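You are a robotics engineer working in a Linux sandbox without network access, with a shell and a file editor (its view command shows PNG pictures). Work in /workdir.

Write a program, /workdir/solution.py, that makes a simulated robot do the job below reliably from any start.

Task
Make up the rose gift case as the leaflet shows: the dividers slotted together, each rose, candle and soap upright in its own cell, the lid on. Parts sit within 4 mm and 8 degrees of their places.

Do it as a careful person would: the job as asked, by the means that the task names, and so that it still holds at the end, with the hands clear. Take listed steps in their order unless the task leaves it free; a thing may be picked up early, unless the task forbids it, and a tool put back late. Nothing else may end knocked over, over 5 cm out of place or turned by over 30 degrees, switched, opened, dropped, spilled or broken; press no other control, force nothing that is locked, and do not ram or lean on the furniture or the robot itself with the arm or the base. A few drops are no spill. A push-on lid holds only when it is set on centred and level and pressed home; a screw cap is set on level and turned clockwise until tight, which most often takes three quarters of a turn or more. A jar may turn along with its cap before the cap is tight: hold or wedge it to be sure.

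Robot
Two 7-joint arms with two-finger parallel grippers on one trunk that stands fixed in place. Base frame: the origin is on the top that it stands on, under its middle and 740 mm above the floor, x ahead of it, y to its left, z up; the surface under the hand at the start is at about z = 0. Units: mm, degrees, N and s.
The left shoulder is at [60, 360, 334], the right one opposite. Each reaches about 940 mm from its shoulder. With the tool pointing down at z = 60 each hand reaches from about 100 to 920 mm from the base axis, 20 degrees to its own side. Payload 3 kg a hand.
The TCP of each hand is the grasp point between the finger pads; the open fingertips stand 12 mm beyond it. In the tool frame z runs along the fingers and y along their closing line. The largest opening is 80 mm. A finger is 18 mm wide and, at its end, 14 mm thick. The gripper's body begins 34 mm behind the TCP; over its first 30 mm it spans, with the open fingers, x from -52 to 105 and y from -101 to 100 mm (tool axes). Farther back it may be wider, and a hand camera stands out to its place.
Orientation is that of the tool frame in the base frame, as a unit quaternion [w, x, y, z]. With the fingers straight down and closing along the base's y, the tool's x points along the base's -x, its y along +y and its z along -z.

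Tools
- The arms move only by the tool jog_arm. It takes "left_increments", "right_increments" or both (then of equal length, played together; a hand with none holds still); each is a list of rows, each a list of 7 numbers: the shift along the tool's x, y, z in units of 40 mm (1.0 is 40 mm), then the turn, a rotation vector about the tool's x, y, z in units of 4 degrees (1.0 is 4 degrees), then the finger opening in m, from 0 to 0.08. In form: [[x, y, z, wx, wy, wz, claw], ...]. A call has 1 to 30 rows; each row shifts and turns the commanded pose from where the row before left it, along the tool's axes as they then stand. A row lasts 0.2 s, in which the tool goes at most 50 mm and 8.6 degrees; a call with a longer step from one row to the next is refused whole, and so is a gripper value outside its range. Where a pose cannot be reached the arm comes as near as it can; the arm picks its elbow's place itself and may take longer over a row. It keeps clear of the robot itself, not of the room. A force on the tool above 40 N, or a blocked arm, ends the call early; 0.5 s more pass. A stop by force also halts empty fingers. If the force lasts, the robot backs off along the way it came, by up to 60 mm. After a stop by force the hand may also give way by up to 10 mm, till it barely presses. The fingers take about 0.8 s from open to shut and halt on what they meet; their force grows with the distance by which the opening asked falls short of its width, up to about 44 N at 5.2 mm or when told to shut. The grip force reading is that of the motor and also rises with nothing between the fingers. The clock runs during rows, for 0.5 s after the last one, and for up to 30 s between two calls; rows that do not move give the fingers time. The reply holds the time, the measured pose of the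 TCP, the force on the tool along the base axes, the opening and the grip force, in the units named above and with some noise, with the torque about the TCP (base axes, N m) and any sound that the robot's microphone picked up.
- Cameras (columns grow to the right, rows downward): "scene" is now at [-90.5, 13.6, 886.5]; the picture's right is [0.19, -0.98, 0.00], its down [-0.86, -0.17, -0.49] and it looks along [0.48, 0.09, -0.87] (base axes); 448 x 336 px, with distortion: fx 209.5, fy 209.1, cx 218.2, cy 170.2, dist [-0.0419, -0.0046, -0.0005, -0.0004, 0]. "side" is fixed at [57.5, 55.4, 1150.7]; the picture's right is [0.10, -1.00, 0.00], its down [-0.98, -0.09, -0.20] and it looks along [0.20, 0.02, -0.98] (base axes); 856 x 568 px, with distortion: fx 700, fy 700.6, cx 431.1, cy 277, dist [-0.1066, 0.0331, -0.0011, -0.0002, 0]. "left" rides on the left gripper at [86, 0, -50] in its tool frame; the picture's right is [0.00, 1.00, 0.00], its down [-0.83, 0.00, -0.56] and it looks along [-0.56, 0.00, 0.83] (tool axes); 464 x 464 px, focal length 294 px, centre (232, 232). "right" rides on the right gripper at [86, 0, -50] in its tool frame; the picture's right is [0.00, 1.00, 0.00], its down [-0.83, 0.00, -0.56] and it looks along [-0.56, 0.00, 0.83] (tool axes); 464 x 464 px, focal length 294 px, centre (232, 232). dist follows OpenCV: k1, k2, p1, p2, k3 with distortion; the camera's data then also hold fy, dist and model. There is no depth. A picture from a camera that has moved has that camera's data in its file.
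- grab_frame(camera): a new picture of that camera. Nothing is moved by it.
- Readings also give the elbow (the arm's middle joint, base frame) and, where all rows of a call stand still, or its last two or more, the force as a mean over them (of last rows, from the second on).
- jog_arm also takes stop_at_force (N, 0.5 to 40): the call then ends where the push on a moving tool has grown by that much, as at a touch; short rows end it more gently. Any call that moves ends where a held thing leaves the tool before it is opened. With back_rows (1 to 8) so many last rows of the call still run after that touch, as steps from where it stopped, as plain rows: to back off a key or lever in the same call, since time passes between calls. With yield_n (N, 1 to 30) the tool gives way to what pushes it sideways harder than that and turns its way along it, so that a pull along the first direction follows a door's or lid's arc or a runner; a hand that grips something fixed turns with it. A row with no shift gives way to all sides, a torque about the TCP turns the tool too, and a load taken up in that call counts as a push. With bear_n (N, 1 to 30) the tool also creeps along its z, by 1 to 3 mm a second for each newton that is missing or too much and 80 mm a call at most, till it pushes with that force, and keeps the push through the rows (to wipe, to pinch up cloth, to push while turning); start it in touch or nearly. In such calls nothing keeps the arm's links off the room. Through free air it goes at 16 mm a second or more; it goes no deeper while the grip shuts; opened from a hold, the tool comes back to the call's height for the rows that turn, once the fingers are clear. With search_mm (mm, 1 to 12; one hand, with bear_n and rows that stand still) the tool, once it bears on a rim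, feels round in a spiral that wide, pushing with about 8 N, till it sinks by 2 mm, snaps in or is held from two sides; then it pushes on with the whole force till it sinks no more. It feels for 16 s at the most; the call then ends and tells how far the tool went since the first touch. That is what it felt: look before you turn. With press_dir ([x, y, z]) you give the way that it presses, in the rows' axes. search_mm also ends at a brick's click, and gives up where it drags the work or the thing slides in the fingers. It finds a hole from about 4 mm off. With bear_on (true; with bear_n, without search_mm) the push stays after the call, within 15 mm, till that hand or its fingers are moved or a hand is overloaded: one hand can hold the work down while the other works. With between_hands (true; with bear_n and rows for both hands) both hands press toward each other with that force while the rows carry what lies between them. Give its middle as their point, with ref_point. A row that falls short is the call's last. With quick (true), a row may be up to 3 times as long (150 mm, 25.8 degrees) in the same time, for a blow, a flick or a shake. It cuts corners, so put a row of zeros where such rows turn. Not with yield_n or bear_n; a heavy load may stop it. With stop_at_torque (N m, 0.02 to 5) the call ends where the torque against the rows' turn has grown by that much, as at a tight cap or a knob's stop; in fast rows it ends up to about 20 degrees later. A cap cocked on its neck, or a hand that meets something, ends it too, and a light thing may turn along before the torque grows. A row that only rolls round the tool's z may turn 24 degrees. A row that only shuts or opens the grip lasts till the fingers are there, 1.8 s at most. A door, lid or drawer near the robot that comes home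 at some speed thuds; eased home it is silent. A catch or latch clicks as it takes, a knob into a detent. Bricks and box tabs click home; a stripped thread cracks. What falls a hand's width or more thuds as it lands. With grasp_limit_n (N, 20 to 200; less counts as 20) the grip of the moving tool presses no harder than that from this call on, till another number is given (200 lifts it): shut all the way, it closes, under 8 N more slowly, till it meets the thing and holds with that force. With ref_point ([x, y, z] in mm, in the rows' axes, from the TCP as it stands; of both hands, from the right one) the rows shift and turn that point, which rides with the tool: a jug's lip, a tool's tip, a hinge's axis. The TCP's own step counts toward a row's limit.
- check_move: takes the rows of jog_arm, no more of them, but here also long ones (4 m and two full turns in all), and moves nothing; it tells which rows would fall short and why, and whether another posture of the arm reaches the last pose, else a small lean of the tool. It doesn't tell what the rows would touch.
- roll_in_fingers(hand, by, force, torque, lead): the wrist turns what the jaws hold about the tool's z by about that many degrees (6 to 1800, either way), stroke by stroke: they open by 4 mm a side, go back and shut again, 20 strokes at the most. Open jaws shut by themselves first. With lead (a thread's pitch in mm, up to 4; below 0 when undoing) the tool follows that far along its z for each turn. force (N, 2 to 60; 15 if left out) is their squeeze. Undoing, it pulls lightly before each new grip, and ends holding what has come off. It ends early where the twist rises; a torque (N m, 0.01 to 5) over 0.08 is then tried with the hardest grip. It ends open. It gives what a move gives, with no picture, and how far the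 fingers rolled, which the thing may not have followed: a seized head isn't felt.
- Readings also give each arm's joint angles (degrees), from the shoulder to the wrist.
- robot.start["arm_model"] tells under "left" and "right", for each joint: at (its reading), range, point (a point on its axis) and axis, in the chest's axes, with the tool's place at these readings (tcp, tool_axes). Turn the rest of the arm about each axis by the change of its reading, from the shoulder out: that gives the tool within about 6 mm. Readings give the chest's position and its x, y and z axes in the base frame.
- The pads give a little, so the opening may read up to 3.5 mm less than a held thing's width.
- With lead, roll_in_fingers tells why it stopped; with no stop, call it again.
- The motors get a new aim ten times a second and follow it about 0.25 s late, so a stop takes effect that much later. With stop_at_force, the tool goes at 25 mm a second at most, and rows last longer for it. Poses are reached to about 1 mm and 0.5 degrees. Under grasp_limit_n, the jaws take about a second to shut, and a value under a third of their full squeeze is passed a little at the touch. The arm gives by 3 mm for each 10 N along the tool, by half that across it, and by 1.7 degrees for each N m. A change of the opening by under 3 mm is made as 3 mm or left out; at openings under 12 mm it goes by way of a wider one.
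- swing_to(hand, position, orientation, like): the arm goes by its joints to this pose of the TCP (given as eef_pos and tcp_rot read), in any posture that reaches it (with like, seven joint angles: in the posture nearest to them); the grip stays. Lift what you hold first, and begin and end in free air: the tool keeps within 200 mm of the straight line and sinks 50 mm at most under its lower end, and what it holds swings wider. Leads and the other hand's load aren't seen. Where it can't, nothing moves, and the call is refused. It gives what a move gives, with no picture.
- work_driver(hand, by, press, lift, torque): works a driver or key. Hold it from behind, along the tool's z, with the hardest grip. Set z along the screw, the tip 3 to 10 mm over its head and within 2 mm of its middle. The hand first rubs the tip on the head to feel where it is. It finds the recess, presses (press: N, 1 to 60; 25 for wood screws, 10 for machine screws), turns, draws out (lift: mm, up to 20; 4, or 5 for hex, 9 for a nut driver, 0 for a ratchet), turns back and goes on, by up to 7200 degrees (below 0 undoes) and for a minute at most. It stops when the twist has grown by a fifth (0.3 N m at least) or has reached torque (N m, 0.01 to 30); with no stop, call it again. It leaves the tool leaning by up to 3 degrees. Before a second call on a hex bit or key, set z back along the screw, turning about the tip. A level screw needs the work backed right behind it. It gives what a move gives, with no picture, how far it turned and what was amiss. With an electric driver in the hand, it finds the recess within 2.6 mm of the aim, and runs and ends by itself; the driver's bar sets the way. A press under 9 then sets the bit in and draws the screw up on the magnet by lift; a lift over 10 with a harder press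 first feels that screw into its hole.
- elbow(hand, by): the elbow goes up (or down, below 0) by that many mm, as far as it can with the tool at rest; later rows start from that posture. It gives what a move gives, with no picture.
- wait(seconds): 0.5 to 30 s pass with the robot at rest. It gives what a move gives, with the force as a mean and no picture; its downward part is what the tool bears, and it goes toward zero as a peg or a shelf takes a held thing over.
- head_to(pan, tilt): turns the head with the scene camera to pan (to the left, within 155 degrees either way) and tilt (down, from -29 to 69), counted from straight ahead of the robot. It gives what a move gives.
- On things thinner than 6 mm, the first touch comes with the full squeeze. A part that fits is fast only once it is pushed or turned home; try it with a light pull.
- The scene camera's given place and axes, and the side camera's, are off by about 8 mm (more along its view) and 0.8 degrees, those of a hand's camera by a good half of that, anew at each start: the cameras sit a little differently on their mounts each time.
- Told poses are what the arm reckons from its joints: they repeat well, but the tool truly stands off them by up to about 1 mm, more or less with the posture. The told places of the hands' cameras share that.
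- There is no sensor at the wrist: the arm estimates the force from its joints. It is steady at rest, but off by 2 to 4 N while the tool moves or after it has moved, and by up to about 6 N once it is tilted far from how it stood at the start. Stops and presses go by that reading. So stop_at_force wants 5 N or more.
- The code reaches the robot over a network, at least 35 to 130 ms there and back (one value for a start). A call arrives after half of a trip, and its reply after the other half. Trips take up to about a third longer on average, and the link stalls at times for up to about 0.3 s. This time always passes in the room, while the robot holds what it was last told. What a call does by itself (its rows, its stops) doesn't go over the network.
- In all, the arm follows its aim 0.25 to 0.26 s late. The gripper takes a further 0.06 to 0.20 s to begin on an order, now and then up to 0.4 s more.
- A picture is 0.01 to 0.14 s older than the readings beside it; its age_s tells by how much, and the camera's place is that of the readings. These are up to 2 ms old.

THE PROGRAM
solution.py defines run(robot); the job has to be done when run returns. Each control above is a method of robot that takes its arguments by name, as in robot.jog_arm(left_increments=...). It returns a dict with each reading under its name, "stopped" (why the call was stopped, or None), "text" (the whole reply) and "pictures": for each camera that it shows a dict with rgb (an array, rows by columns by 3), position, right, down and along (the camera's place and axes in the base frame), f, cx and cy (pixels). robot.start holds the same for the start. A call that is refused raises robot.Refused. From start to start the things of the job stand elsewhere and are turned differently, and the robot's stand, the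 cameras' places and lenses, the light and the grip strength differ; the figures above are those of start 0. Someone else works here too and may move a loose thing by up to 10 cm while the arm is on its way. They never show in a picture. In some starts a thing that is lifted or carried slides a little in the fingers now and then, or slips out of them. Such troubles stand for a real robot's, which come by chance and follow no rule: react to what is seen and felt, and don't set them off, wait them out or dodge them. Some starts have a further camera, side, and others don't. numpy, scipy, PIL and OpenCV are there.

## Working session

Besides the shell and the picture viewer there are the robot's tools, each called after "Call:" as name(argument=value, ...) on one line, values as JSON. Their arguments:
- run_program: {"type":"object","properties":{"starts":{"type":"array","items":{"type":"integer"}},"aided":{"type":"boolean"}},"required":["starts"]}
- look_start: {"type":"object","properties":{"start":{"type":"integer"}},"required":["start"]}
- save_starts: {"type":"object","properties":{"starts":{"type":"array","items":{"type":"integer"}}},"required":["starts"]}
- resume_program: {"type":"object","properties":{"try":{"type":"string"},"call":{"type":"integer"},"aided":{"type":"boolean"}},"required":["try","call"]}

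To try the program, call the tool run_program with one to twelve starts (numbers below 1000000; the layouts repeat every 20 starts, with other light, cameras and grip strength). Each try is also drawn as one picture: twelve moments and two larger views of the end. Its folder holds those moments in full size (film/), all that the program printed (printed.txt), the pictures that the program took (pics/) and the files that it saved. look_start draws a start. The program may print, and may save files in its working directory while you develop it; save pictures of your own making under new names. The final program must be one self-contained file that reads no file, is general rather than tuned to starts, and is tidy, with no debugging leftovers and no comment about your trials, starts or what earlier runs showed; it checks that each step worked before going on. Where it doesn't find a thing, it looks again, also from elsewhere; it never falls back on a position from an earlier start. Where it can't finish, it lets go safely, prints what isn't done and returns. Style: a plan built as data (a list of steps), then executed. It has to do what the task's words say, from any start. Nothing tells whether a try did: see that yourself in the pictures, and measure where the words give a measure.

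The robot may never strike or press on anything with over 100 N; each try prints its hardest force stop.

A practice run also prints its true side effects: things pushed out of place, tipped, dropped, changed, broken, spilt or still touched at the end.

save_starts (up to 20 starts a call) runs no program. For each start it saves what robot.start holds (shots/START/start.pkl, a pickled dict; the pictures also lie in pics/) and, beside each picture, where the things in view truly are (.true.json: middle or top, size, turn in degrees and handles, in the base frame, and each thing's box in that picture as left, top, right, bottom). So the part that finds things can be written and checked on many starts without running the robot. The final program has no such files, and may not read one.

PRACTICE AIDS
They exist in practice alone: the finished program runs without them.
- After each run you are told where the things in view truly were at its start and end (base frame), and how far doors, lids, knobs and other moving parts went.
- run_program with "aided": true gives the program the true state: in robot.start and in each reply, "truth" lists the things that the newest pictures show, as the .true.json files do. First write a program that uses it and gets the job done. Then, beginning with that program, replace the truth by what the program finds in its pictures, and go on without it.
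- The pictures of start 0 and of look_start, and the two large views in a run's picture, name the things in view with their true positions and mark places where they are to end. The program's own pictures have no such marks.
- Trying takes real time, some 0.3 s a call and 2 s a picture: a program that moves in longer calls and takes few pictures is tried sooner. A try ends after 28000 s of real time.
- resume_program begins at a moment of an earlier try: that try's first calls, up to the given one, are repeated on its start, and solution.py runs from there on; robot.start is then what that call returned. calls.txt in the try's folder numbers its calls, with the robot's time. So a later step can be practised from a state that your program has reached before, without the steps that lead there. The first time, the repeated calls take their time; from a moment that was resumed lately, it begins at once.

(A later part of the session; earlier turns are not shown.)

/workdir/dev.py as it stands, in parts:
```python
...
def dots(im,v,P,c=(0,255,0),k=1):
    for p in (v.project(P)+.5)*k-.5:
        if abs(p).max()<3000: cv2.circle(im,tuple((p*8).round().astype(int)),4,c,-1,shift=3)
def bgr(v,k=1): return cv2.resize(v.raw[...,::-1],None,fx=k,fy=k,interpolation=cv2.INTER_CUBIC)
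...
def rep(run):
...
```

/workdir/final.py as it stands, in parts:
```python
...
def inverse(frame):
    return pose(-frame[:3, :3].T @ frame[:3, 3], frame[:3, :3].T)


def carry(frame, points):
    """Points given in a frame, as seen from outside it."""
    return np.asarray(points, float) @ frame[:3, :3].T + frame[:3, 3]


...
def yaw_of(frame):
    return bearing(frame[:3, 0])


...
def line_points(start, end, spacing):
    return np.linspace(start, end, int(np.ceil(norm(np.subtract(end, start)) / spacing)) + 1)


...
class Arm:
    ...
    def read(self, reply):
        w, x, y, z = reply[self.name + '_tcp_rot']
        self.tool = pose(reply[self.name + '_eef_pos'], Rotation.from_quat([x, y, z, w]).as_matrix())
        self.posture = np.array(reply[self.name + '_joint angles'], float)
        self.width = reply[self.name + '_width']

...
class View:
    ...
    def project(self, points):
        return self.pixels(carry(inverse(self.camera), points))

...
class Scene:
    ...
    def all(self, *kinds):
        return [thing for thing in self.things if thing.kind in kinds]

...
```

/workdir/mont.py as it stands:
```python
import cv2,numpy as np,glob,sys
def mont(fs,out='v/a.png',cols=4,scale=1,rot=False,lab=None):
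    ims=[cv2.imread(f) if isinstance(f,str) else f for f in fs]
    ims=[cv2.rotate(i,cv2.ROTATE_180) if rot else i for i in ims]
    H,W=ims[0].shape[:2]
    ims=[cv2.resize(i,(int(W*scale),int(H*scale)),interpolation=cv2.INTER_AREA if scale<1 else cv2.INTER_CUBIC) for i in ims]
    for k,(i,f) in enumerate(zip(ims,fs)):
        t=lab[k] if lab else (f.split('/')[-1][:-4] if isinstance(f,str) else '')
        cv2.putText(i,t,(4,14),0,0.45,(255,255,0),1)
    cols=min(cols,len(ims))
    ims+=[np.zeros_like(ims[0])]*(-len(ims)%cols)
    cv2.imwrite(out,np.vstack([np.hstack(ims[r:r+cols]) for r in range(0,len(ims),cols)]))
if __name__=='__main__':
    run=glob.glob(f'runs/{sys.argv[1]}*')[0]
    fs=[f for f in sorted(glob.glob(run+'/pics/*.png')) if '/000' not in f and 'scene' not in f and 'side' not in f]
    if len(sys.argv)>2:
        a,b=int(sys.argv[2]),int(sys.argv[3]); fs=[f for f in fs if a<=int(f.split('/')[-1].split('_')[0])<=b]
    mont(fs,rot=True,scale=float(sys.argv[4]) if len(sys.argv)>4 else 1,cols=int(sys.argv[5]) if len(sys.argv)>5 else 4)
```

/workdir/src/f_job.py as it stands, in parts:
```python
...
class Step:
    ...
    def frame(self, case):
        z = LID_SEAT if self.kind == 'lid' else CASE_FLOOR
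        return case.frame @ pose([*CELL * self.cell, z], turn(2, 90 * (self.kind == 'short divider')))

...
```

Call:
run_program(starts=[52,53,54,55,56,57,58,59,61,64,69,70], aided=false)

```text
start 52: the program ran to its end; ended at 791 s after 612 calls; force stops 0; side effects: none; picture: runs/030_start52/film.png
truly, at the start (base frame, mm): gift case middle [356.0, -48.0, 16.0], turned -2.0 degrees; long divider middle [206.0, 247.0, 21.0], turned -77.0 degrees; short divider middle [230.0, -330.0, 21.0], turned -90.0 degrees; long divider middle [245.0, 256.0, 21.0], turned -77.0 degrees; short divider middle [270.0, -330.0, 21.0], turned -90.0 degrees; votive candle middle [330.0, -252.0, 28.0], turned -90.0 degrees; votive candle middle [330.0, -330.0, 28.0], turned -90.0 degrees; rose bloom middle [337.0, -394.0, 29.0], turned 93.0 degrees; rose bloom middle [403.0, -252.0, 29.0], turned -90.0 degrees; rose bloom middle [403.0, -330.0, 29.0], turned -90.0 degrees; rose bloom middle [403.0, -408.0, 29.0], turned -90.0 degrees; round soap middle [491.0, -212.0, 27.0], turned -160.0 degrees; round soap middle [499.0, -358.0, 27.0], turned -65.0 degrees; rose bloom middle [482.0, -432.0, 29.0], turned 93.0 degrees; clear case lid middle [373.0, 360.0, 48.0], turned 102.0 degrees; gift case leaflet middle [638.0, -34.0, 133.0], turned -89.0 degrees
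truly, at the end (base frame, mm): gift case middle [356.0, -47.0, 16.0], turned -2.0 degrees; long divider middle [357.0, -19.0, 18.0], turned 178.0 degrees; short divider middle [387.0, -48.0, 18.0], turned -92.0 degrees; long divider middle [355.0, -74.0, 18.0], turned 178.0 degrees; short divider middle [326.0, -46.0, 18.0], turned -92.0 degrees; votive candle middle [417.0, -50.0, 25.0], turned -74.0 degrees; votive candle middle [294.0, -45.0, 25.0], turned -155.0 degrees; rose bloom middle [415.0, -104.0, 26.0], turned -175.0 degrees; rose bloom middle [293.0, -99.0, 26.0], turned -74.0 degrees; rose bloom middle [297.0, 10.0, 26.0], turned -73.0 degrees; rose bloom middle [419.0, 5.0, 26.0], turned 40.0 degrees; round soap middle [353.0, -102.0, 24.0], turned -120.0 degrees; round soap middle [359.0, 8.0, 24.0], turned 6.0 degrees; rose bloom middle [355.0, -47.0, 26.0], turned 148.0 degrees; clear case lid middle [357.0, -46.0, 52.0], turned -2.0 degrees
The gift case is made up.

start 53: the program ran to its end; ended at 1033 s after 808 calls; force stops 0; side effects: none; picture: runs/030_start53/film.png
truly, at the start (base frame, mm): gift case middle [234.0, 5.0, 16.0], turned 104.0 degrees; long divider middle [165.0, 296.0, 21.0], turned -89.0 degrees; short divider middle [174.0, -301.0, 21.0], turned -86.0 degrees; long divider middle [205.0, 297.0, 21.0], turned -89.0 degrees; short divider middle [214.0, -299.0, 21.0], turned -86.0 degrees; votive candle middle [269.0, -217.0, 28.0], turned -86.0 degrees; votive candle middle [260.0, -297.0, 28.0], turned -60.0 degrees; rose bloom middle [280.0, -372.0, 29.0], turned -86.0 degrees; rose bloom middle [329.0, -134.0, 18.0], turned -174.0 degrees; rose bloom middle [339.0, -271.0, 29.0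], turned 52.0 degrees; rose bloom middle [355.0, -440.0, 18.0], turned 1.0 degrees; round soap middle [414.0, -206.0, 27.0], turned -86.0 degrees; round soap middle [464.0, -283.0, 24.0], turned -91.0 degrees; rose bloom middle [346.0, -348.0, 29.0], turned -128.0 degrees; clear case lid middle [375.0, 386.0, 47.0], turned 53.0 degrees; gift case leaflet middle [589.0, 10.0, 133.0], turned -91.0 degrees
truly, at the end (base frame, mm): gift case middle [235.0, 5.0, 16.0], turned 104.0 degrees; long divider middle [262.0, 11.0, 18.0], turned -76.0 degrees; short divider middle [243.0, -25.0, 18.0], turned -166.0 degrees; long divider middle [208.0, -2.0, 18.0], turned 104.0 degrees; short divider middle [228.0, 34.0, 18.0], turned -166.0 degrees; votive candle middle [250.0, -56.0, 25.0], turned -124.0 degrees; votive candle middle [219.0, 64.0, 25.0], turned 166.0 degrees; rose bloom middle [165.0, 50.0, 26.0], turned 126.0 degrees; rose bloom middle [302.0, -42.0, 26.0], turned -14.0 degrees; rose bloom middle [274.0, 77.0, 26.0], turned 78.0 degrees; rose bloom middle [196.0, -68.0, 26.0], turned 142.0 degrees; round soap middle [180.0, -9.0, 24.0], turned 180.0 degrees; round soap middle [288.0, 18.0, 24.0], turned -58.0 degrees; rose bloom middle [234.0, 4.0, 26.0], turned -170.0 degrees; clear case lid middle [234.0, 5.0, 52.0], turned -75.0 degrees
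red rose at (-1, 1): the red rose is off its place
red rose at (-1, 1): the red rose is not where it was
The gift case is made up.

start 54: the program ran to its end; ended at 876 s after 673 calls; force stops 0; side effects: none; picture: runs/030_start54/film.png
truly, at the start (base frame, mm): gift case middle [388.0, 103.0, 16.0], turned -15.0 degrees; long divider middle [227.0, 374.0, 21.0], turned -82.0 degrees; short divider middle [218.0, -258.0, 21.0], turned -74.0 degrees; long divider middle [267.0, 380.0, 21.0], turned -82.0 degrees; short divider middle [256.0, -247.0, 21.0], turned -74.0 degrees; votive candle middle [292.0, -155.0, 28.0], turned -74.0 degrees; votive candle middle [343.0, -257.0, 28.0], turned -13.0 degrees; rose bloom middle [334.0, -386.0, 18.0], turned 158.0 degrees; rose bloom middle [345.0, -107.0, 29.0], turned -97.0 degrees; rose bloom middle [409.0, -242.0, 29.0], turned 95.0 degrees; rose bloom middle [408.0, -321.0, 29.0], turned -3.0 degrees; round soap middle [432.0, -115.0, 27.0], turned -74.0 degrees; round soap middle [454.0, -190.0, 27.0], turned -74.0 degrees; rose bloom middle [502.0, -243.0, 29.0], turned -84.0 degrees; clear case lid middle [488.0, 456.0, 46.0], turned -81.0 degrees; gift case trimmings board middle [343.0, -222.0, 9.0], turned -74.0 degrees
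truly, at the end (base frame, mm): gift case middle [389.0, 103.0, 16.0], turned -15.0 degrees; long divider middle [396.0, 129.0, 18.0], turned 165.0 degrees; short divider middle [418.0, 96.0, 18.0], turned -105.0 degrees; long divider middle [382.0, 76.0, 18.0], turned -15.0 degrees; short divider middle [359.0, 110.0, 18.0], turned -105.0 degrees; votive candle middle [447.0, 87.0, 25.0], turned -70.0 degrees; votive candle middle [329.0, 118.0, 25.0], turned -61.0 degrees; rose bloom middle [460.0, 140.0, 26.0], turned -13.0 degrees; rose bloom middle [434.0, 35.0, 26.0], turned -93.0 degrees; rose bloom middle [315.0, 66.0, 26.0], turned 98.0 degrees; rose bloom middle [344.0, 172.0, 26.0], turned -101.0 degrees; round soap middle [403.0, 156.0, 24.0], turned -92.0 degrees; round soap middle [375.0, 49.0, 24.0], turned -62.0 degrees; rose bloom middle [388.0, 103.0, 26.0], turned -72.0 degrees; clear case lid middle [389.0, 104.0, 52.0], turned 165.0 degrees
The gift case is made up.

start 55: the program ran to its end; ended at 890 s after 656 calls; force stops 0; side effects: none; picture: runs/030_start55/film.png
truly, at the start (base frame, mm): gift case middle [321.0, 4.0, 16.0], turned 5.0 degrees; long divider middle [199.0, 275.0, 21.0], turned -90.0 degrees; short divider middle [216.0, -359.0, 21.0], turned -91.0 degrees; long divider middle [239.0, 274.0, 21.0], turned -90.0 degrees; short divider middle [256.0, -360.0, 21.0], turned -91.0 degrees; votive candle middle [325.0, -246.0, 28.0], turned -121.0 degrees; votive candle middle [315.0, -361.0, 28.0], turned -91.0 degrees; rose bloom middle [325.0, -437.0, 29.0], turned 82.0 degrees; rose bloom middle [387.0, -254.0, 29.0], turned 14.0 degrees; rose bloom middle [388.0, -363.0, 29.0], turned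 -91.0 degrees; rose bloom middle [387.0, -441.0, 29.0], turned -91.0 degrees; round soap middle [470.0, -248.0, 27.0], turned -71.0 degrees; round soap middle [461.0, -364.0, 27.0], turned -91.0 degrees; rose bloom middle [460.0, -442.0, 29.0], turned -91.0 degrees; clear case lid middle [403.0, 359.0, 47.0], turned 151.0 degrees; gift case leaflet middle [622.0, -75.0, 133.0], turned -91.0 degrees
truly, at the end (base frame, mm): gift case middle [321.0, 4.0, 16.0], turned 5.0 degrees; long divider middle [324.0, -23.0, 18.0], turned 5.0 degrees; short divider middle [291.0, 1.0, 18.0], turned 95.0 degrees; long divider middle [319.0, 32.0, 18.0], turned 5.0 degrees; short divider middle [351.0, 8.0, 18.0], turned -85.0 degrees; votive candle middle [381.0, 9.0, 25.0], turned -98.0 degrees; votive candle middle [262.0, -1.0, 25.0], turned -149.0 degrees; rose bloom middle [264.0, -58.0, 26.0], turned -95.0 degrees; rose bloom middle [377.0, 65.0, 26.0], turned 38.0 degrees; rose bloom middle [388.0, -45.0, 26.0], turned -134.0 degrees; rose bloom middle [255.0, 53.0, 26.0], turned 1.0 degrees; round soap middle [327.0, -51.0, 24.0], turned -39.0 degrees; round soap middle [316.0, 59.0, 24.0], turned 1.0 degrees; rose bloom middle [321.0, 3.0, 26.0], turned -44.0 degrees; clear case lid middle [321.0, 4.0, 52.0], turned -175.0 degrees
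The gift case is made up.

start 56: the program ran to its end; ended at 916 s after 686 calls; force stops 0; side effects: none; picture: runs/030_start56/film.png
truly, at the start (base frame, mm): gift case middle [350.0, 55.0, 16.0], turned -90.0 degrees; long divider middle [200.0, 296.0, 21.0], turned -84.0 degrees; short divider middle [228.0, -248.0, 21.0], turned -86.0 degrees; long divider middle [240.0, 300.0, 21.0], turned -84.0 degrees; short divider middle [268.0, -245.0, 21.0], turned -86.0 degrees; votive candle middle [327.0, -150.0, 28.0], turned 104.0 degrees; votive candle middle [328.0, -240.0, 28.0], turned -86.0 degrees; rose bloom middle [334.0, -318.0, 29.0], turned -86.0 degrees; rose bloom middle [387.0, -119.0, 29.0], turned -131.0 degrees; rose bloom middle [433.0, -195.0, 29.0], turned -153.0 degrees; rose bloom middle [439.0, -289.0, 29.0], turned -51.0 degrees; round soap middle [475.0, -97.0, 24.0], turned 146.0 degrees; round soap middle [496.0, -229.0, 27.0], turned 4.0 degrees; rose bloom middle [514.0, -378.0, 18.0], turned -132.0 degrees; clear case lid middle [366.0, 296.0, 48.0], turned 7.0 degrees; gift case leaflet middle [635.0, 55.0, 133.0], turned -90.0 degrees
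truly, at the end (base frame, mm): gift case middle [350.0, 55.0, 16.0], turned -90.0 degrees; long divider middle [378.0, 54.0, 18.0], turned -90.0 degrees; short divider middle [351.0, 24.0, 18.0], turned 0.0 degrees; long divider middle [323.0, 54.0, 18.0], turned -90.0 degrees; short divider middle [350.0, 85.0, 18.0], turned 0.0 degrees; votive candle middle [351.0, -6.0, 25.0], turned 161.0 degrees; votive candle middle [350.0, 115.0, 25.0], turned 22.0 degrees; rose bloom middle [294.0, -6.0, 26.0], turned -45.0 degrees; rose bloom middle [404.0, 115.0, 26.0], turned -129.0 degrees; rose bloom middle [294.0, 115.0, 26.0], turned -135.0 degrees; rose bloom middle [404.0, -6.0, 26.0], turned -39.0 degrees; round soap middle [405.0, 55.0, 24.0], turned 148.0 degrees; round soap middle [295.0, 55.0, 24.0], turned 37.0 degrees; rose bloom middle [350.0, 54.0, 26.0], turned -56.0 degrees; clear case lid middle [350.0, 55.0, 52.0], turned -90.0 degrees
The gift case is made up.

start 57: the program ran to its end; ended at 924 s after 707 calls; force stops 0; side effects: none; picture: runs/030_start57/film.png
truly, at the start (base frame, mm): gift case middle [376.0, 53.0, 16.0], turned -83.0 degrees; long divider middle [214.0, 305.0, 21.0], turned -74.0 degrees; short divider middle [230.0, -230.0, 21.0], turned -90.0 degrees; long divider middle [252.0, 316.0, 21.0], turned -74.0 degrees; short divider middle [270.0, -230.0, 21.0], turned -90.0 degrees; votive candle middle [419.0, -94.0, 24.0], turned 6.0 degrees; votive candle middle [330.0, -230.0, 28.0], turned -90.0 degrees; rose bloom middle [341.0, -332.0, 29.0], turned -37.0 degrees; rose bloom middle [403.0, -152.0, 29.0], turned -90.0 degrees; rose bloom middle [403.0, -230.0, 29.0], turned -90.0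 degrees; rose bloom middle [488.0, -294.0, 29.0], turned -179.0 degrees; round soap middle [492.0, -141.0, 27.0], turned 120.0 degrees; round soap middle [497.0, -221.0, 27.0], turned -118.0 degrees; rose bloom middle [470.0, -383.0, 18.0], turned -1.0 degrees; clear case lid middle [387.0, 354.0, 48.0], turned -74.0 degrees; gift case leaflet middle [633.0, 45.0, 133.0], turned -90.0 degrees
truly, at the end (base frame, mm): gift case middle [376.0, 53.0, 16.0], turned -83.0 degrees; long divider middle [403.0, 57.0, 18.0], turned -83.0 degrees; short divider middle [379.0, 23.0, 18.0], turned -173.0 degrees; long divider middle [348.0, 50.0, 18.0], turned -83.0 degrees; short divider middle [372.0, 84.0, 18.0], turned -173.0 degrees; votive candle middle [383.0, -8.0, 25.0], turned 39.0 degrees; votive candle middle [370.0, 114.0, 25.0], turned 10.0 degrees; rose bloom middle [439.0, -1.0, 26.0], turned -3.0 degrees; rose bloom middle [422.0, 120.0, 26.0], turned -65.0 degrees; rose bloom middle [328.0, -12.0, 26.0], turned -71.0 degrees; rose bloom middle [313.0, 106.0, 26.0], turned -139.0 degrees; round soap middle [322.0, 46.0, 24.0], turned 146.0 degrees; round soap middle [430.0, 60.0, 24.0], turned -94.0 degrees; rose bloom middle [375.0, 53.0, 26.0], turned -35.0 degrees; clear case lid middle [375.0, 53.0, 52.0], turned -83.0 degrees
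candle at (-1, 0): the candle is off its place
The gift case is made up.

start 58: the program ran to its end; ended at 981 s after 748 calls; force stops 0; side effects: none; picture: runs/030_start58/film.png
truly, at the start (base frame, mm): gift case middle [259.0, 66.0, 16.0], turned -158.0 degrees; long divider middle [219.0, 448.0, 21.0], turned -104.0 degrees; short divider middle [208.0, -219.0, 21.0], turned -95.0 degrees; long divider middle [258.0, 438.0, 21.0], turned -104.0 degrees; short divider middle [248.0, -222.0, 21.0], turned -95.0 degrees; votive candle middle [326.0, -132.0, 28.0], turned 3.0 degrees; votive candle middle [310.0, -209.0, 28.0], turned -5.0 degrees; rose bloom middle [289.0, -298.0, 29.0], turned -20.0 degrees; rose bloom middle [400.0, -75.0, 18.0], turned -9.0 degrees; rose bloom middle [380.0, -233.0, 29.0], turned -95.0 degrees; rose bloom middle [361.0, -388.0, 18.0], turned 171.0 degrees; round soap middle [471.0, -129.0, 27.0], turned 99.0 degrees; round soap middle [468.0, -243.0, 27.0], turned -76.0 degrees; rose bloom middle [447.0, -316.0, 29.0], turned -95.0 degrees; clear case lid middle [393.0, 403.0, 48.0], turned -104.0 degrees; gift case leaflet middle [622.0, 34.0, 133.0], turned -90.0 degrees
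truly, at the end (base frame, mm): gift case middle [259.0, 65.0, 16.0], turned -158.0 degrees; long divider middle [269.0, 39.0, 18.0], turned -158.0 degrees; short divider middle [231.0, 53.0, 18.0], turned 112.0 degrees; long divider middle [248.0, 90.0, 18.0], turned -157.0 degrees; short divider middle [287.0, 76.0, 18.0], turned 112.0 degrees; votive candle middle [202.0, 41.0, 25.0], turned -136.0 degrees; votive candle middle [316.0, 88.0, 25.0], turned -61.0 degrees; rose bloom middle [338.0, 38.0, 26.0], turned -16.0 degrees; rose bloom middle [181.0, 92.0, 26.0], turned 108.0 degrees; rose bloom middle [294.0, 140.0, 26.0], turned -121.0 degrees; rose bloom middle [224.0, -10.0, 26.0], turned 142.0 degrees; round soap middle [238.0, 116.0, 24.0], turned 164.0 degrees; round soap middle [280.0, 14.0, 24.0], turned -42.0 degrees; rose bloom middle [258.0, 65.0, 26.0], turned -45.0 degrees; clear case lid middle [259.0, 64.0, 52.0], turned -158.0 degrees
red rose at (-1, 1): the red rose is off its place
The gift case is made up.

start 59: the program ran to its end; ended at 975 s after 777 calls; force stops 5, the hardest at 45 N; side effects: none; picture: runs/030_start59/film.png
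truly, at the start (base frame, mm): gift case middle [332.0, 98.0, 16.0], turned 71.0 degrees; long divider middle [225.0, 416.0, 21.0], turned -94.0 degrees; short divider middle [230.0, -230.0, 21.0], turned -90.0 degrees; long divider middle [265.0, 413.0, 21.0], turned -94.0 degrees; short divider middle [270.0, -230.0, 21.0], turned -90.0 degrees; votive candle middle [342.0, -142.0, 28.0], turned 99.0 degrees; votive candle middle [345.0, -231.0, 28.0], turned 8.0 degrees; rose bloom middle [314.0, -318.0, 29.0], turned -146.0 degrees; rose bloom middle [403.0, -152.0, 29.0], turned -90.0 degrees; rose bloom middle [403.0, -230.0, 29.0], turned -90.0 degrees; rose bloom middle [403.0, -308.0, 29.0], turned -90.0 degrees; round soap middle [494.0, -141.0, 27.0], turned -36.0 degrees; round soap middle [485.0, -240.0, 27.0], turned 17.0 degrees; rose bloom middle [549.0, -338.0, 18.0], turned -41.0 degrees; clear case lid middle [433.0, 461.0, 47.0], turned -83.0 degrees; gift case leaflet middle [635.0, 55.0, 133.0], turned -90.0 degrees
truly, at the end (base frame, mm): gift case middle [332.0, 98.0, 16.0], turned 71.0 degrees; long divider middle [358.0, 89.0, 18.0], turned -109.0 degrees; short divider middle [322.0, 70.0, 18.0], turned 161.0 degrees; long divider middle [306.0, 107.0, 18.0], turned 71.0 degrees; short divider middle [342.0, 127.0, 18.0], turned 161.0 degrees; votive candle middle [312.0, 41.0, 25.0], turned 92.0 degrees; votive candle middle [352.0, 156.0, 25.0], turned 80.0 degrees; rose bloom middle [261.0, 59.0, 26.0], turned 139.0 degrees; rose bloom middle [363.0, 23.0, 26.0], turned -96.0 degrees; rose bloom middle [298.0, 174.0, 26.0], turned -121.0 degrees; rose bloom middle [404.0, 138.0, 26.0], turned -96.0 degrees; round soap middle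 [279.0, 115.0, 24.0], turned 1.0 degrees; round soap middle [384.0, 80.0, 24.0], turned 91.0 degrees; rose bloom middle [331.0, 97.0, 26.0], turned 80.0 degrees; clear case lid middle [332.0, 98.0, 52.0], turned -109.0 degrees
soap at (0, 1): the right arm stopped in row 4 (right hand): the held thing left the tool; the commanded pose is now the measured one
soap at (0, 1): the right arm stopped (right hand): the force on the tool passed its limit at 40 N (the readings are from after the stop); the commanded pose is now the measured one
soap at (0, 1): the right arm stopped (right hand): the force on the tool passed its limit at 40 N (the readings are from after the stop); the commanded pose is now the measured one
soap at (0, 1): the right arm stopped (right hand): the force on the tool passed its limit at 45 N (the readings are from after the stop); the commanded pose is now the measured one
soap at (0, 1): the right arm fell short by 6 mm and 2 degrees
soap at (0, 1): the right arm stopped (right hand): the force on the tool passed its limit at 40 N (the readings are from after the stop); the commanded pose is now the measured one
soap at (0, 1): the right arm stopped in row 5 (right hand): the force on the tool passed its limit at 40 N (the readings are from after the stop); the commanded pose is now the measured one
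The gift case is made up.

start 61: the program ran to its end; ended at 1080 s after 819 calls; force stops 0; side effects: none; picture: runs/030_start61/film.png
truly, at the start (base frame, mm): gift case middle [378.0, 69.0, 16.0], turned -89.0 degrees; long divider middle [216.0, 367.0, 21.0], turned -78.0 degrees; short divider middle [227.0, -233.0, 21.0], turned -90.0 degrees; long divider middle [256.0, 375.0, 21.0], turned -78.0 degrees; short divider middle [267.0, -232.0, 21.0], turned -90.0 degrees; votive candle middle [327.0, -154.0, 28.0], turned -90.0 degrees; votive candle middle [327.0, -232.0, 28.0], turned -90.0 degrees; rose bloom middle [322.0, -293.0, 29.0], turned 83.0 degrees; rose bloom middle [538.0, -321.0, 18.0], turned 89.0 degrees; rose bloom middle [478.0, -211.0, 29.0], turned -105.0 degrees; rose bloom middle [281.0, -71.0, 18.0], turned 1.0 degrees; round soap middle [469.0, -100.0, 24.0], turned 111.0 degrees; round soap middle [401.0, -288.0, 27.0], turned -1.0 degrees; rose bloom middle [436.0, -385.0, 18.0], turned 178.0 degrees; clear case lid middle [405.0, 388.0, 48.0], turned -76.0 degrees; gift case leaflet middle [633.0, 10.0, 133.0], turned -89.0 degrees
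truly, at the end (base frame, mm): gift case middle [378.0, 68.0, 16.0], turned -89.0 degrees; long divider middle [406.0, 69.0, 18.0], turned 91.0 degrees; short divider middle [379.0, 38.0, 18.0], turned 1.0 degrees; long divider middle [351.0, 68.0, 18.0], turned -89.0 degrees; short divider middle [378.0, 98.0, 18.0], turned -179.0 degrees; votive candle middle [380.0, 7.0, 25.0], turned -76.0 degrees; votive candle middle [378.0, 130.0, 25.0], turned -76.0 degrees; rose bloom middle [432.0, 130.0, 26.0], turned 111.0 degrees; rose bloom middle [323.0, 8.0, 26.0], turned 14.0 degrees; rose bloom middle [323.0, 128.0, 26.0], turned -29.0 degrees; rose bloom middle [434.0, 9.0, 26.0], turned -167.0 degrees; round soap middle [432.0, 68.0, 24.0], turned -172.0 degrees; round soap middle [324.0, 69.0, 24.0], turned 11.0 degrees; rose bloom middle [377.0, 67.0, 26.0], turned -173.0 degrees; clear case lid middle [379.0, 68.0, 52.0], turned 91.0 degrees
The gift case is made up.

start 64: the program ran to its end; ended at 950 s after 729 calls; force stops 0; side effects: none; picture: runs/030_start64/film.png
truly, at the start (base frame, mm): gift case middle [352.0, -18.0, 16.0], turned 163.0 degrees; long divider middle [206.0, 342.0, 21.0], turned -99.0 degrees; short divider middle [224.0, -329.0, 21.0], turned -87.0 degrees; long divider middle [246.0, 336.0, 21.0], turned -99.0 degrees; short divider middle [264.0, -327.0, 21.0], turned -87.0 degrees; votive candle middle [291.0, -193.0, 25.0], turned -172.0 degrees; votive candle middle [371.0, -258.0, 28.0], turned -83.0 degrees; rose bloom middle [310.0, -356.0, 29.0], turned 31.0 degrees; rose bloom middle [354.0, -204.0, 29.0], turned 3.0 degrees; rose bloom middle [302.0, -269.0, 29.0], turned -10.0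 degrees; rose bloom middle [382.0, -395.0, 29.0], turned -87.0 degrees; round soap middle [453.0, -246.0, 27.0], turned -170.0 degrees; round soap middle [524.0, -410.0, 23.0], turned 20.0 degrees; rose bloom middle [450.0, -422.0, 29.0], turned -120.0 degrees; clear case lid middle [384.0, 315.0, 48.0], turned -99.0 degrees; gift case leaflet middle [623.0, -38.0, 133.0], turned -90.0 degrees
truly, at the end (base frame, mm): gift case middle [352.0, -18.0, 16.0], turned 163.0 degrees; long divider middle [361.0, 8.0, 18.0], turned -17.0 degrees; short divider middle [381.0, -27.0, 18.0], turned -107.0 degrees; long divider middle [344.0, -45.0, 18.0], turned -17.0 degrees; short divider middle [323.0, -9.0, 18.0], turned -107.0 degrees; votive candle middle [410.0, -37.0, 25.0], turned -158.0 degrees; votive candle middle [294.0, 0.0, 25.0], turned -82.0 degrees; rose bloom middle [277.0, -51.0, 26.0], turned 93.0 degrees; rose bloom middle [425.0, 17.0, 26.0], turned 4.0 degrees; rose bloom middle [395.0, -87.0, 26.0], turned 6.0 degrees; rose bloom middle [310.0, 51.0, 26.0], turned 122.0 degrees; round soap middle [336.0, -71.0, 24.0], turned -149.0 degrees; round soap middle [369.0, 35.0, 24.0], turned 76.0 degrees; rose bloom middle [352.0, -18.0, 26.0], turned -51.0 degrees; clear case lid middle [353.0, -18.0, 52.0], turned 163.0 degrees
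The gift case is made up.

start 69: the program ran to its end; ended at 1092 s after 777 calls; force stops 0; side effects: none; picture: runs/030_start69/film.png
truly, at the start (base frame, mm): gift case middle [312.0, 38.0, 16.0], turned 82.0 degrees; long divider middle [184.0, 298.0, 21.0], turned -88.0 degrees; short divider middle [180.0, -280.0, 21.0], turned -90.0 degrees; long divider middle [224.0, 299.0, 21.0], turned -88.0 degrees; short divider middle [220.0, -280.0, 21.0], turned -90.0 degrees; votive candle middle [231.0, -145.0, 24.0], turned -150.0 degrees; votive candle middle [260.0, -261.0, 28.0], turned -95.0 degrees; rose bloom middle [282.0, -391.0, 29.0], turned 11.0 degrees; rose bloom middle [347.0, -218.0, 29.0], turned 151.0 degrees; rose bloom middle [342.0, -325.0, 29.0], turned -149.0 degrees; rose bloom middle [397.0, -398.0, 29.0], turned -113.0 degrees; round soap middle [438.0, -144.0, 23.0], turned 134.0 degrees; round soap middle [449.0, -300.0, 27.0], turned 2.0 degrees; rose bloom middle [499.0, -418.0, 18.0], turned -113.0 degrees; clear case lid middle [386.0, 393.0, 46.0], turned -5.0 degrees; gift case leaflet middle [586.0, -4.0, 133.0], turned -90.0 degrees
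truly, at the end (base frame, mm): gift case middle [312.0, 41.0, 16.0], turned 82.0 degrees; long divider middle [340.0, 37.0, 18.0], turned -98.0 degrees; short divider middle [309.0, 11.0, 18.0], turned 172.0 degrees; long divider middle [285.0, 44.0, 18.0], turned -98.0 degrees; short divider middle [317.0, 71.0, 18.0], turned 172.0 degrees; votive candle middle [305.0, -21.0, 25.0], turned -114.0 degrees; votive candle middle [320.0, 100.0, 25.0], turned -115.0 degrees; rose bloom middle [375.0, 94.0, 26.0], turned 105.0 degrees; rose bloom middle [359.0, -28.0, 26.0], turned -37.0 degrees; rose bloom middle [265.0, 109.0, 26.0], turned 66.0 degrees; rose bloom middle [248.0, -11.0, 26.0], turned 99.0 degrees; round soap middle [256.0, 49.0, 24.0], turned -172.0 degrees; round soap middle [366.0, 34.0, 24.0], turned 101.0 degrees; rose bloom middle [312.0, 40.0, 26.0], turned 43.0 degrees; clear case lid middle [312.0, 41.0, 52.0], turned -98.0 degrees
soap at (0, 1): the soap is not where it was
white rose at (0, 0): the fingers did not shut on the white rose
red rose at (1, 1): the red rose is off its place
The gift case is made up.

start 70: the program ran to its end; ended at 959 s after 740 calls; force stops 0; side effects: none; picture: runs/030_start70/film.png
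truly, at the start (base frame, mm): gift case middle [317.0, 53.0, 16.0], turned 90.0 degrees; long divider middle [233.0, 319.0, 21.0], turned -90.0 degrees; short divider middle [219.0, -229.0, 21.0], turned -89.0 degrees; long divider middle [273.0, 318.0, 21.0], turned -90.0 degrees; short divider middle [259.0, -229.0, 21.0], turned -89.0 degrees; votive candle middle [293.0, -71.0, 19.0], turned 179.0 degrees; votive candle middle [280.0, -362.0, 25.0], turned 10.0 degrees; rose bloom middle [313.0, -286.0, 29.0], turned 13.0 degrees; rose bloom middle [391.0, -150.0, 29.0], turned -89.0 degrees; rose bloom middle [392.0, -228.0, 29.0], turned -89.0 degrees; rose bloom middle [479.0, -316.0, 29.0], turned 87.0 degrees; round soap middle [464.0, -111.0, 27.0], turned 177.0 degrees; round soap middle [465.0, -206.0, 27.0], turned -125.0 degrees; rose bloom middle [309.0, -215.0, 29.0], turned 100.0 degrees; clear case lid middle [413.0, 318.0, 48.0], turned -90.0 degrees; gift case leaflet middle [640.0, 76.0, 133.0], turned -91.0 degrees
truly, at the end (base frame, mm): gift case middle [317.0, 53.0, 16.0], turned 90.0 degrees; long divider middle [344.0, 53.0, 18.0], turned -91.0 degrees; short divider middle [316.0, 22.0, 18.0], turned 179.0 degrees; long divider middle [289.0, 53.0, 18.0], turned 90.0 degrees; short divider middle [317.0, 83.0, 18.0], turned 180.0 degrees; votive candle middle [315.0, -8.0, 25.0], turned -158.0 degrees; votive candle middle [317.0, 115.0, 25.0], turned -71.0 degrees; rose bloom middle [371.0, -8.0, 26.0], turned 40.0 degrees; rose bloom middle [372.0, 112.0, 26.0], turned -87.0 degrees; rose bloom middle [262.0, -6.0, 26.0], turned -77.0 degrees; rose bloom middle [261.0, 113.0, 26.0], turned 134.0 degrees; round soap middle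 [372.0, 54.0, 24.0], turned 178.0 degrees; round soap middle [262.0, 54.0, 24.0], turned -78.0 degrees; rose bloom middle [316.0, 54.0, 26.0], turned 112.0 degrees; clear case lid middle [317.0, 53.0, 52.0], turned -91.0 degrees
candle at (-1, 0): the fingers did not shut on the candle
candle at (-1, 0): the left arm stopped in row 2 (left hand): the held thing left the tool; the commanded pose is now the measured one
The gift case is made up.
```

```bash
cd /workdir; awk '/===== soap at \(0, 1\)/{f=1} /===== soap at \(0, -1\)/{f=0} f' runs/030_start59/log.txt | cut -c1-210 | sed -n 1,120p
```

```text
===== soap at (0, 1)
  state 6 call 304 
  ## 305 swing l 413.7 [421.5 452.9 542.3] [ -9 -30  -4 117  -1  94   4] 0 F [ 0.1  0.1 -0.9] w 52.8  
  ## 306 swing l 414.6 [399.7 470.1 560.2] [-13 -33  -3 117  -2  96   4] 0 F [ 1.3  0.  -0.4] w 52.8  
  ## 307 swing r 417.6 [ 521.7 -132.4  243.4] [ 14   7  15 122  -9  64 -56] 0 F [-0.1  0.  -0.3] w 80.0  
  pic 52 attempt/find/look_around/pair_over
  ## 310 swing r 421.3 [520.8 -66.8 230.2] [ 26  22  11 102 -13  84  18] 0 F [-0.5  0.   0.2] w 80.0  
  pic 53 attempt/find/look_around/pair_over
found [('red rose', 402.0, -230.0, 28.0, 0), ('red rose', 402.0, -152.0, 28.0, 0), ('soap', 484.0, -240.0, 28.0, 0), ('soap', 493.0, -141.0, 28.0, 0)]
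choose 206 [('r', 155), ('r', 155), ('r', 155), ('l', 114), ('l', 114), ('l', 113)]
hold right soap [ 493.1 -140.9   28. ] [ 0.   0.  33.5] 180.0 -165.0 [ 23.4  14.3   3.2 140.4  -1.8  25.4  13.1]
  ## 313 jog_a r 428.5 [520.9 -66.8 230.3] [ 26  22  11 102 -13  84  18] 2 F [-0.5 -0.1  0.3] w 56.0  
  ## 315 jog_a r 431.0 [ 493.5 -139.5  100.4] [ 17  15   9 140  -5  26  16] 5 F [-0.5  0.3  0.3] w 56.0  
  pic 54 attempt/take
round (array([ 0. , -0.3,  0.2]), np.float64(0.6740775927696223), np.float32(0.99563146))
  ## 319 jog_a r 433.2 [ 494.  -139.6   98.3] [ 17  15   9 140  -5  25  16] 1 F [-0.9  0.4 -0.5] w 56.0  
  ## 320 jog_a r 436.1 [ 494.2 -139.4   40.5] [ 19  24   7 138  -9  18  18] 12 F [-0.4 -0.4  0.3] w 56.0  
  ## 321 jog_a r 436.9 [ 493.8 -141.4   41.4] [ 19  24   7 138  -9  18  18] 1 F [-1.5  0.4  0.3] w 56.0  
  ## 322 jog_a r 438.7 [ 493.8 -141.3   41.4] [ 19  24   7 138  -9  18  18] 2 F [-1.6  0.6  0.3] w 39.5  
gripped 39.5
  ## 323 jog_a r 439.6 [ 493.3 -141.5   53.3] [ 18  22   7 139  -8  19  18] 2 F [ 0.2 -0.5 -1.4] w 39.5  
  ## 324 jog_a r 440.8 [ 492.6 -142.   102.2] [ 17  14   9 141  -5  25  16] 4 F [ 0.2  0.4 -0.6] w 28.8 stopped in row 4 (right hand): the held thing left the tool; the commanded pose is now the measured one 
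TROUBLE the right arm stopped in row 4 (right hand): the held thing left the tool; the commanded pose is now the measured one 
  ## 325 jog_a r 442.0 [ 492.2 -142.2  130.3] [ 16  10  10 141  -4  29  14] 3 F [ 0.   0.9 -0.7] w 0.0  
===== soap at (0, 1)
  state 7 call 325 
  ## 327 jog_a r 443.6 [521.3 -71.6 202.1] [ 25  24  11 104 -14  80  20] 5 F [-0.6  0.4 -0.7] w 0.0  
  pic 55 <lambda>/look_around/pair_over
  ## 330 swing r 447.5 [ 521.1 -137.5  215.3] [ 15   9  13 124  -9  60 -56] 0 F [-0.3  0.8 -0.6] w 0.0  
  pic 56 <lambda>/look_around/pair_over
===== soap at (0, 1)
  state 8 call 332 
  ## 334 jog_a r 451.0 [ 518.9 -127.4  243.1] [ 16   7  13 122  -8  63 -56] 2 F [ 0.1 -0.3 -0.5] w 0.0  
  pic 57 attempt/find/look_around/pair_over
  ## 337 swing r 454.8 [518.4 -61.3 229.6] [ 26  22  12 102 -14  83  19] 0 F [ 0.6  0.3 -0.4] w 0.0  
  pic 58 attempt/find/look_around/pair_over
found [('red rose', 402.0, -230.0, 28.0, 0), ('red rose', 403.0, -152.0, 28.0, 0), ('soap', 484.0, -240.0, 28.0, 0), ('soap', 491.0, -136.0, 28.0, 0)]
  ## 340 swing r 458.5 [518.6 -61.9 319. ] [ 26  17  13  96 -12  94  16] 0 F [ 1.   0.5 -0.7] w 0.0  
  ## 341 swing r 460.6 [ 509.4 -232.5  223.3] [ 17   1   1 133  -9  57  74] 0 F [-0.5  0.3 -0.4] w 0.0  
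  ## 342 swing r 461.7 [ 509.6 -232.9  133.4] [ 28  11 -10 136  -8  44  74] 0 F [-0.1  1.   1.5] w 0.0  
  pic 59 attempt/find/look_closely/pair_over
  ## 345 swing r 464.5 [ 493.1 -289.7   96.6] [ 13  17  -7 133  15  53  55] 0 F [ 0.2 -0.9 -0.8] w 0.0 stopped (right hand): the force on the tool passed its limit at 40 N (the readings are from after the stop)
TROUBLE the right arm stopped (right hand): the force on the tool passed its limit at 40 N (the readings are from after the stop); the commanded pose is now the measured one 
  ## 346 jog_a r 465.9 [ 492.7 -289.2  130.8] [ 13  13  -7 133  13  57  56] 4 F [-0.4  0.6 -1.6] w 0.0  
===== soap at (0, 1)
  state 9 call 346 
  ## 347 swing r 469.3 [ 518.7 -127.4  243.4] [ 18   7  11 122  -8  63 -56] 0 F [-0.5  0.6 -0.5] w 0.0  
  pic 60 attempt/find/look_around/pair_over
  ## 350 swing r 473.1 [518.1 -61.5 229.8] [ 26  22  12 102 -13  83  18] 0 F [-0.2  0.3  0.4] w 0.0  
  pic 61 attempt/find/look_around/pair_over
found [('red rose', 402.0, -230.0, 28.0, 0), ('red rose', 402.0, -152.0, 28.0, 0), ('soap', 484.0, -240.0, 28.0, 0), ('soap', 491.0, -136.0, 28.0, 0)]
  ## 353 swing r 477.1 [517.9 -61.6 320.4] [ 26  17  12  96 -12  94  16] 0 F [-1.2 -0.4 -0.4] w 0.0  
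  ## 354 swing r 479.2 [ 509.8 -232.5  223.6] [ 18   1   0 133  -8  57  74] 0 F [-1.1 -0.3  0.8] w 0.0  
  ## 355 swing r 480.3 [ 509.8 -232.8  132.8] [ 28  11 -10 136  -7  44  74] 0 F [-0.3  0.5  0.8] w 0.0  
  pic 62 attempt/find/look_closely/pair_over
  ## 358 swing r 483.2 [ 491.7 -295.9   91.5] [ 10  18  -6 132  19  55  51] 0 F [ 0.6  0.7 -0.1] w 0.0 stopped (right hand): the force on the tool passed its limit at 40 N (the readings are from after the stop)
TROUBLE the right arm stopped (right hand): the force on the tool passed its limit at 40 N (the readings are from after the stop); the commanded pose is now the measured one 
  ## 359 jog_a r 484.5 [ 491.3 -295.8  130.1] [ 10  13  -7 132  17  60  53] 4 F [-0.8  0.5 -0.3] w 0.0  
===== soap at (0, 1)
  state 10 call 359 
  ## 361 jog_a r 486.6 [ 513.9 -241.6  217.7] [  9   0  -5 139  48  56  64] 7 F [-0.9 -0.4 -0.4] w 0.0  
  pic 63 attempt/find/look_around/pair_over
  ## 364 swing r 489.9 [517.3 -61.1 229.5] [ 42  22  -6 102  -8  83  14] 0 F [0.1 0.5 0.4] w 0.0  
  pic 64 attempt/find/look_around/pair_over
found [('red rose', 402.0, -230.0, 28.0, 0), ('red rose', 402.0, -153.0, 28.0, 0), ('red rose', 402.0, -308.0, 28.0, 0), ('soap', 484.0, -240.0, 28.0, 0), ('soap', 491.0, -137.0, 28.0, 0)]
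  ## 367 swing r 493.9 [516.8 -61.2 320.9] [42 17 -6 96 -8 94 13] 0 F [-0.6  1.4 -0.7] w 0.0  
  ## 368 swing r 496.1 [ 509.2 -232.5  223.4] [ 45   1 -27 133  -8  57  74] 0 F [-0.5 -0.2  0.1] w 0.0  
  ## 369 swing r 497.2 [ 509.3 -233.2  133.4] [ 48  13 -30 136  -1  44  69] 0 F [-0.1 -0.1  0.5] w 0.0  
  pic 65 attempt/find/look_closely/pair_over
  ## 372 swing r 500.8 [ 493.9 -322.6   80. ] [ -6  23  -2 131  47  63  21] 0 F [-9.3 -1.5  8.4] w 0.0 stopped (right hand): the force on the tool passed its limit at 45 N (the readings are from after the stop)
TROUBLE the right arm stopped (right hand): the force on the tool passed its limit at 45 N (the readings are from after the stop); the commanded pose is now the measured one 
  ## 373 jog_a r 502.4 [ 496.6 -321.1  129.1] [ -6  17  -3 131  44  69  28] 5 F [ 0.7 -0.7 -1.3] w 0.0  
===== soap at (0, 1)
  state 11 call 373 
  ## 375 jog_a r 503.9 [ 519.6 -344.9  213.4] [ -5   6  -5 131  37  69  43] 4 F [-1.  -0.9  0.3] w 0.0  
TROUBLE the right arm fell short by 6 mm and 2 degrees 
===== soap at (0, 1)
  state 12 call 375 
  ## 377 jog_a r 504.9 [ 514.2 -346.3  214.7] [ -5   4  -6 133  38  68  41] 1 F [-1.2  0.1 -0.4] w 0.0  
  pic 66 attempt/find/look_around/pair_over
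  ## 380 swing r 508.3 [ 509.7 -146.8  222.5] [ 19  16  14 114 -22  82  -1] 0 F [-0.7  0.6 -1. ] w 0.0  
  pic 67 attempt/find/look_around/pair_over
found [('red rose', 400.0, -310.0, 28.0, 0), ('red rose', 399.0, -232.0, 28.0, 0), ('red rose', 399.0, -154.0, 28.0, 0), ('soap', 458.0, -158.0, 28.0, 0), ('soap', 481.0, -241.0, 28.0, 0), ('white rose', 446.0,
  ## 383 swing r 513.5 [ 485.6 -134.9  166. ] [ 23  14   6 124  -6  63 -40] 0 F [-1.2 -0.9  2.1] w 0.0 stopped (right hand): the force on the tool passed its limit at 40 N (the readings are from after the stop)
TROUBLE the right arm stopped (right hand): the force on the tool passed its limit at 40 N (the readings are from after the stop); the commanded pose is now the measured one 
===== soap at (0, 1)
  state 13 call 383 
  ## 385 jog_a r 515.4 [ 506.8 -148.1  222.7] [ 30  15   3 114 -19  80  -2] 6 F [-1.8  0.8 -1.3] w 0.0  
  pic 68 attempt/find/look_around/pair_over
  ## 389 jog_a r 518.7 [ 509.7 -238.5  243.9] [ 19  -1  -2 132  -7  61 -57] 7 F [ 0.  -0.5  0.1] w 0.0  
  pic 69 attempt/find/look_around/pair_over
found [('red rose', 401.0, -309.0, 28.0, 0), ('red rose', 400.0, -232.0, 28.0, 0), ('red rose', 398.0, -151.0, 26.0, 12), ('soap', 458.0, -157.0, 28.0, 0), ('soap', 482.0, -240.0, 28.0, 0)]
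  ## 393 jog_a r 523.2 [ 485.1 -158.6  149.6] [ 21   9   3 135   6  47 -71] 5 F [-2.1 -0.3 -0.3] w 0.0 stopped in row 5 (right hand): the force on the tool passed its limit at 40 N (the readings are from after 
TROUBLE the right arm stopped in row 5 (right hand): the force on the tool passed its limit at 40 N (the readings are from after the stop); the commanded pose is now the measured one 
===== soap at (0, 1)
  state 14 call 393 
  ## 395 jog_a r 525.1 [ 513.7 -158.   237.6] [ 23   9   1 118   1  73 -37] 6 F [0.  0.4 0.6] w 0.0  
  pic 70 attempt/find/look_around/pair_over
  ## 399 jog_a r 528.4 [485.3 -82.6 230.9] [ 34  15   2 112 -10  80  18] 7 F [ 0.  -0.1 -0.2] w 0.0  
  pic 71 attempt/find/look_around/pair_over
found [('red rose', 400.0, -232.0, 28.0, 0), ('red rose', 399.0, -154.0, 28.0, 0), ('soap', 458.0, -158.0, 28.0, 0), ('soap', 482.0, -241.0, 28.0, 0), ('candle', 464.0, -7.0, 27.0, 39)]
  ## 403 jog_a r 532.9 [489.1 -91.  108.9] [ 39  29   0 112 -22  71  32] 5 F [-0.1  0.5  3.4] w 0.0  
  pic 72 attempt/find/look_closely/pair_over
  ## 406 swing r 537.4 [ 481.2 -145.9  133.4] [ 23  12   2 135  10  45 -76] 0 F [ 0.5 -0.3 -0.7] w 0.0  
  pic 73 attempt/find/look_closely/pair_over
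close rating 0.83
closely [ 457.9 -157.6   28. ] 0.0 [0. 0. 1.]
choose 94 [('r', 167), ('r', 164), ('r', 163), ('l', 111), ('l', 101), ('l', 99)]
hold right soap [ 457.9 -157.6   28. ] [ 0.   0.  33.5] 180.0 135.0 [ 31.8   9.8  -4.5 147.8   2.   22.5  70.5]
  ## 409 jog_a r 544.7 [ 481.1 -145.7  133.3] [ 23  12   2 135  10  45 -76] 2 F [ 0.6  0.  -0.7] w 56.4  
  ## 410 swing r 549.0 [ 458.1 -157.7  101.5] [ 33  10  -5 148   2  23  70] 0 F [ 0.   0.3 -0.4] w 56.4  
  pic 74 attempt/take
round (array([-0.3, -0.1,  0.9]), np.float64(0.47795735379727056), np.float32(0.9969419))
  ## 415 jog_a r 551.1 [ 456.9 -157.9   98.4] [ 33  10  -5 148   2  22  70] 1 F [-0.9  0.7 -0.8] w 56.4  
  ## 416 jog_a r 554.1 [ 457.6 -157.9   40.3] [ 31  20  -3 146   5  14  68] 12 F [-1.   0.2  0.6] w 56.4  
  ## 417 jog_a r 554.9 [ 457.4 -157.8   41.4] [ 31  20  -4 146   5  14  68] 1 F [-0.6  0.6  0.9] w 56.4  
  ## 418 jog_a r 556.6 [ 457.5 -157.7   41.4] [ 31  20  -4 146   5  14  68] 2 F [-0.8  0.7  0.6] w 39.5  
gripped 39.5
  ## 419 jog_a r 557.6 [ 457.1 -158.1   53.6] [ 32  18  -4 147   5  15  69] 2 F [-1.1 -0.2 -0.4] w 39.5  
  ## 420 jog_a r 559.0 [ 456.9 -157.4  103.8] [ 33   9  -6 148   2  23  71] 4 F [ 0.   0.5 -0.6] w 39.5  
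```

View /workdir/runs/030_start59/film.png

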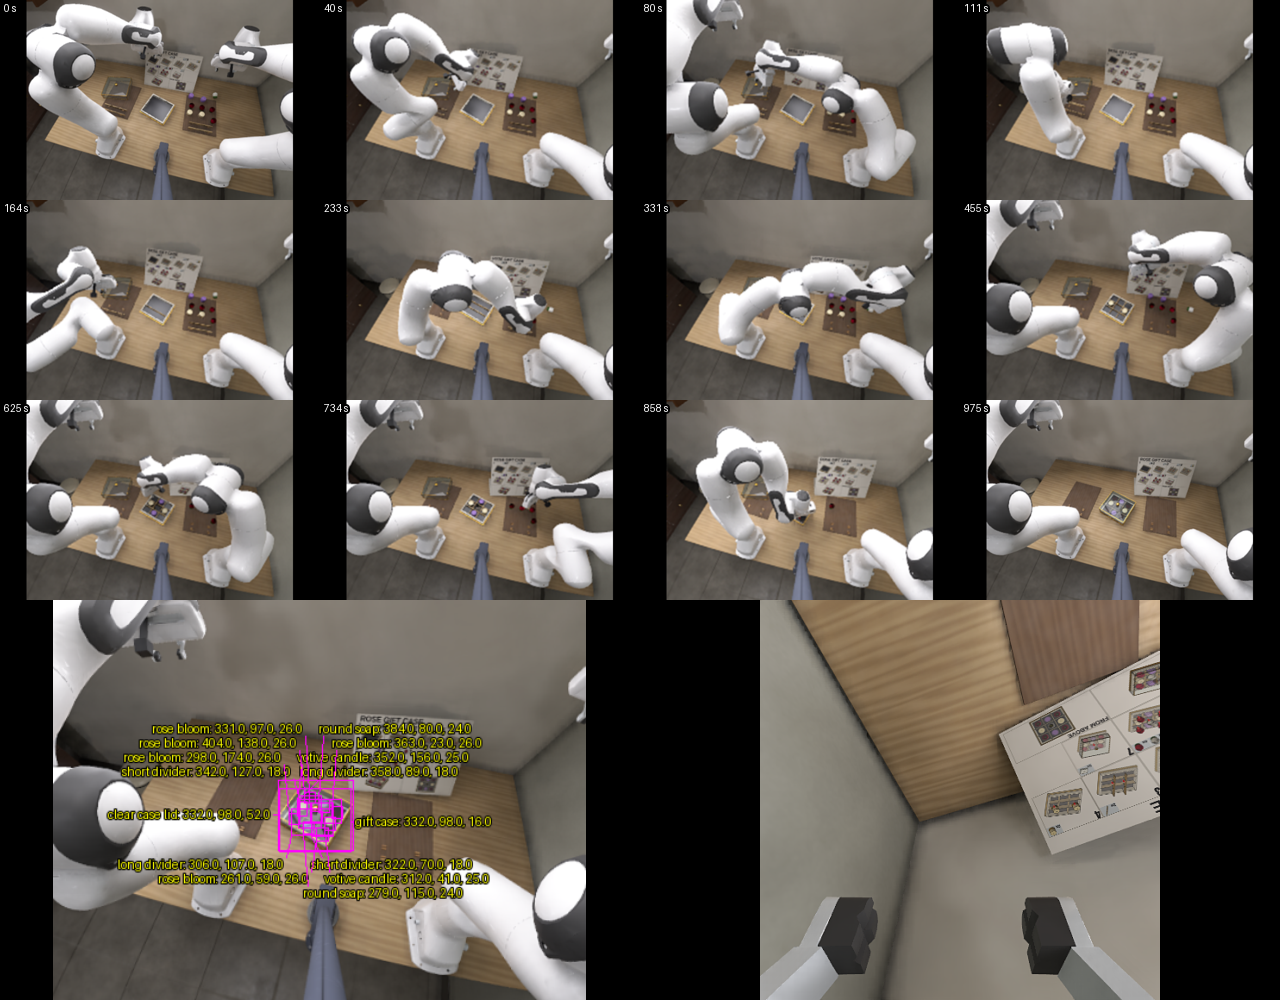

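```bash
cd /workdir && ls runs/030_start59/film && python3 - <<'P'
import cv2,glob,numpy as np
f=sorted(glob.glob('runs/030_start59/film/*.png'))
ims=[cv2.imread(x) for x in f];print(ims[0].shape)
sel=[ims[i] for i in (3,5,6,7,8,11)]
cv2.imwrite('v/a.png',np.vstack([np.hstack(sel[:3]),np.hstack(sel[3:])]))
P
cat > t73.py <<'E'
exec(open('dev.py').read())
A=rep('030_start59');ims=[]
L=[t for t in A[30].things if t.kind=='leaflet'][0];print(L.frame[:3,3],yaw_of(L.frame))
for k in range(len(A)):
    v=A[k];P=carry(L.frame,[(0,-210,0),(0,210,0)]);px=v.project(P)
    ok=((px>0)&(px<464)).all(1)&(carry(inverse(v.camera),P)[:,2]>30)
    if ok.any() and 14<k<75:
        im=bgr(v);dots(im,v,carry(L.frame,line_points((0,-210,0),(0,210,0),10)));cv2.putText(im,str(k),(5,30),0,1,(0,0,255),2);ims.append(cv2.resize(im,(260,260)))
print(len(ims));ims+=[ims[0]*0]*(-len(ims)%6)
cv2.imwrite('v/b.png',np.vstack([np.hstack(ims[i:i+6]) for i in range(0,len(ims),6)]))
E
python3 t73.py
```

```text
00_0s.png
01_40s.png
02_80s.png
03_111s.png
04_164s.png
05_233s.png
06_331s.png
07_455s.png
08_625s.png
09_734s.png
10_858s.png
11_975s.png
(400, 640, 3)
[534.  56.   0.] 0.0
42
```

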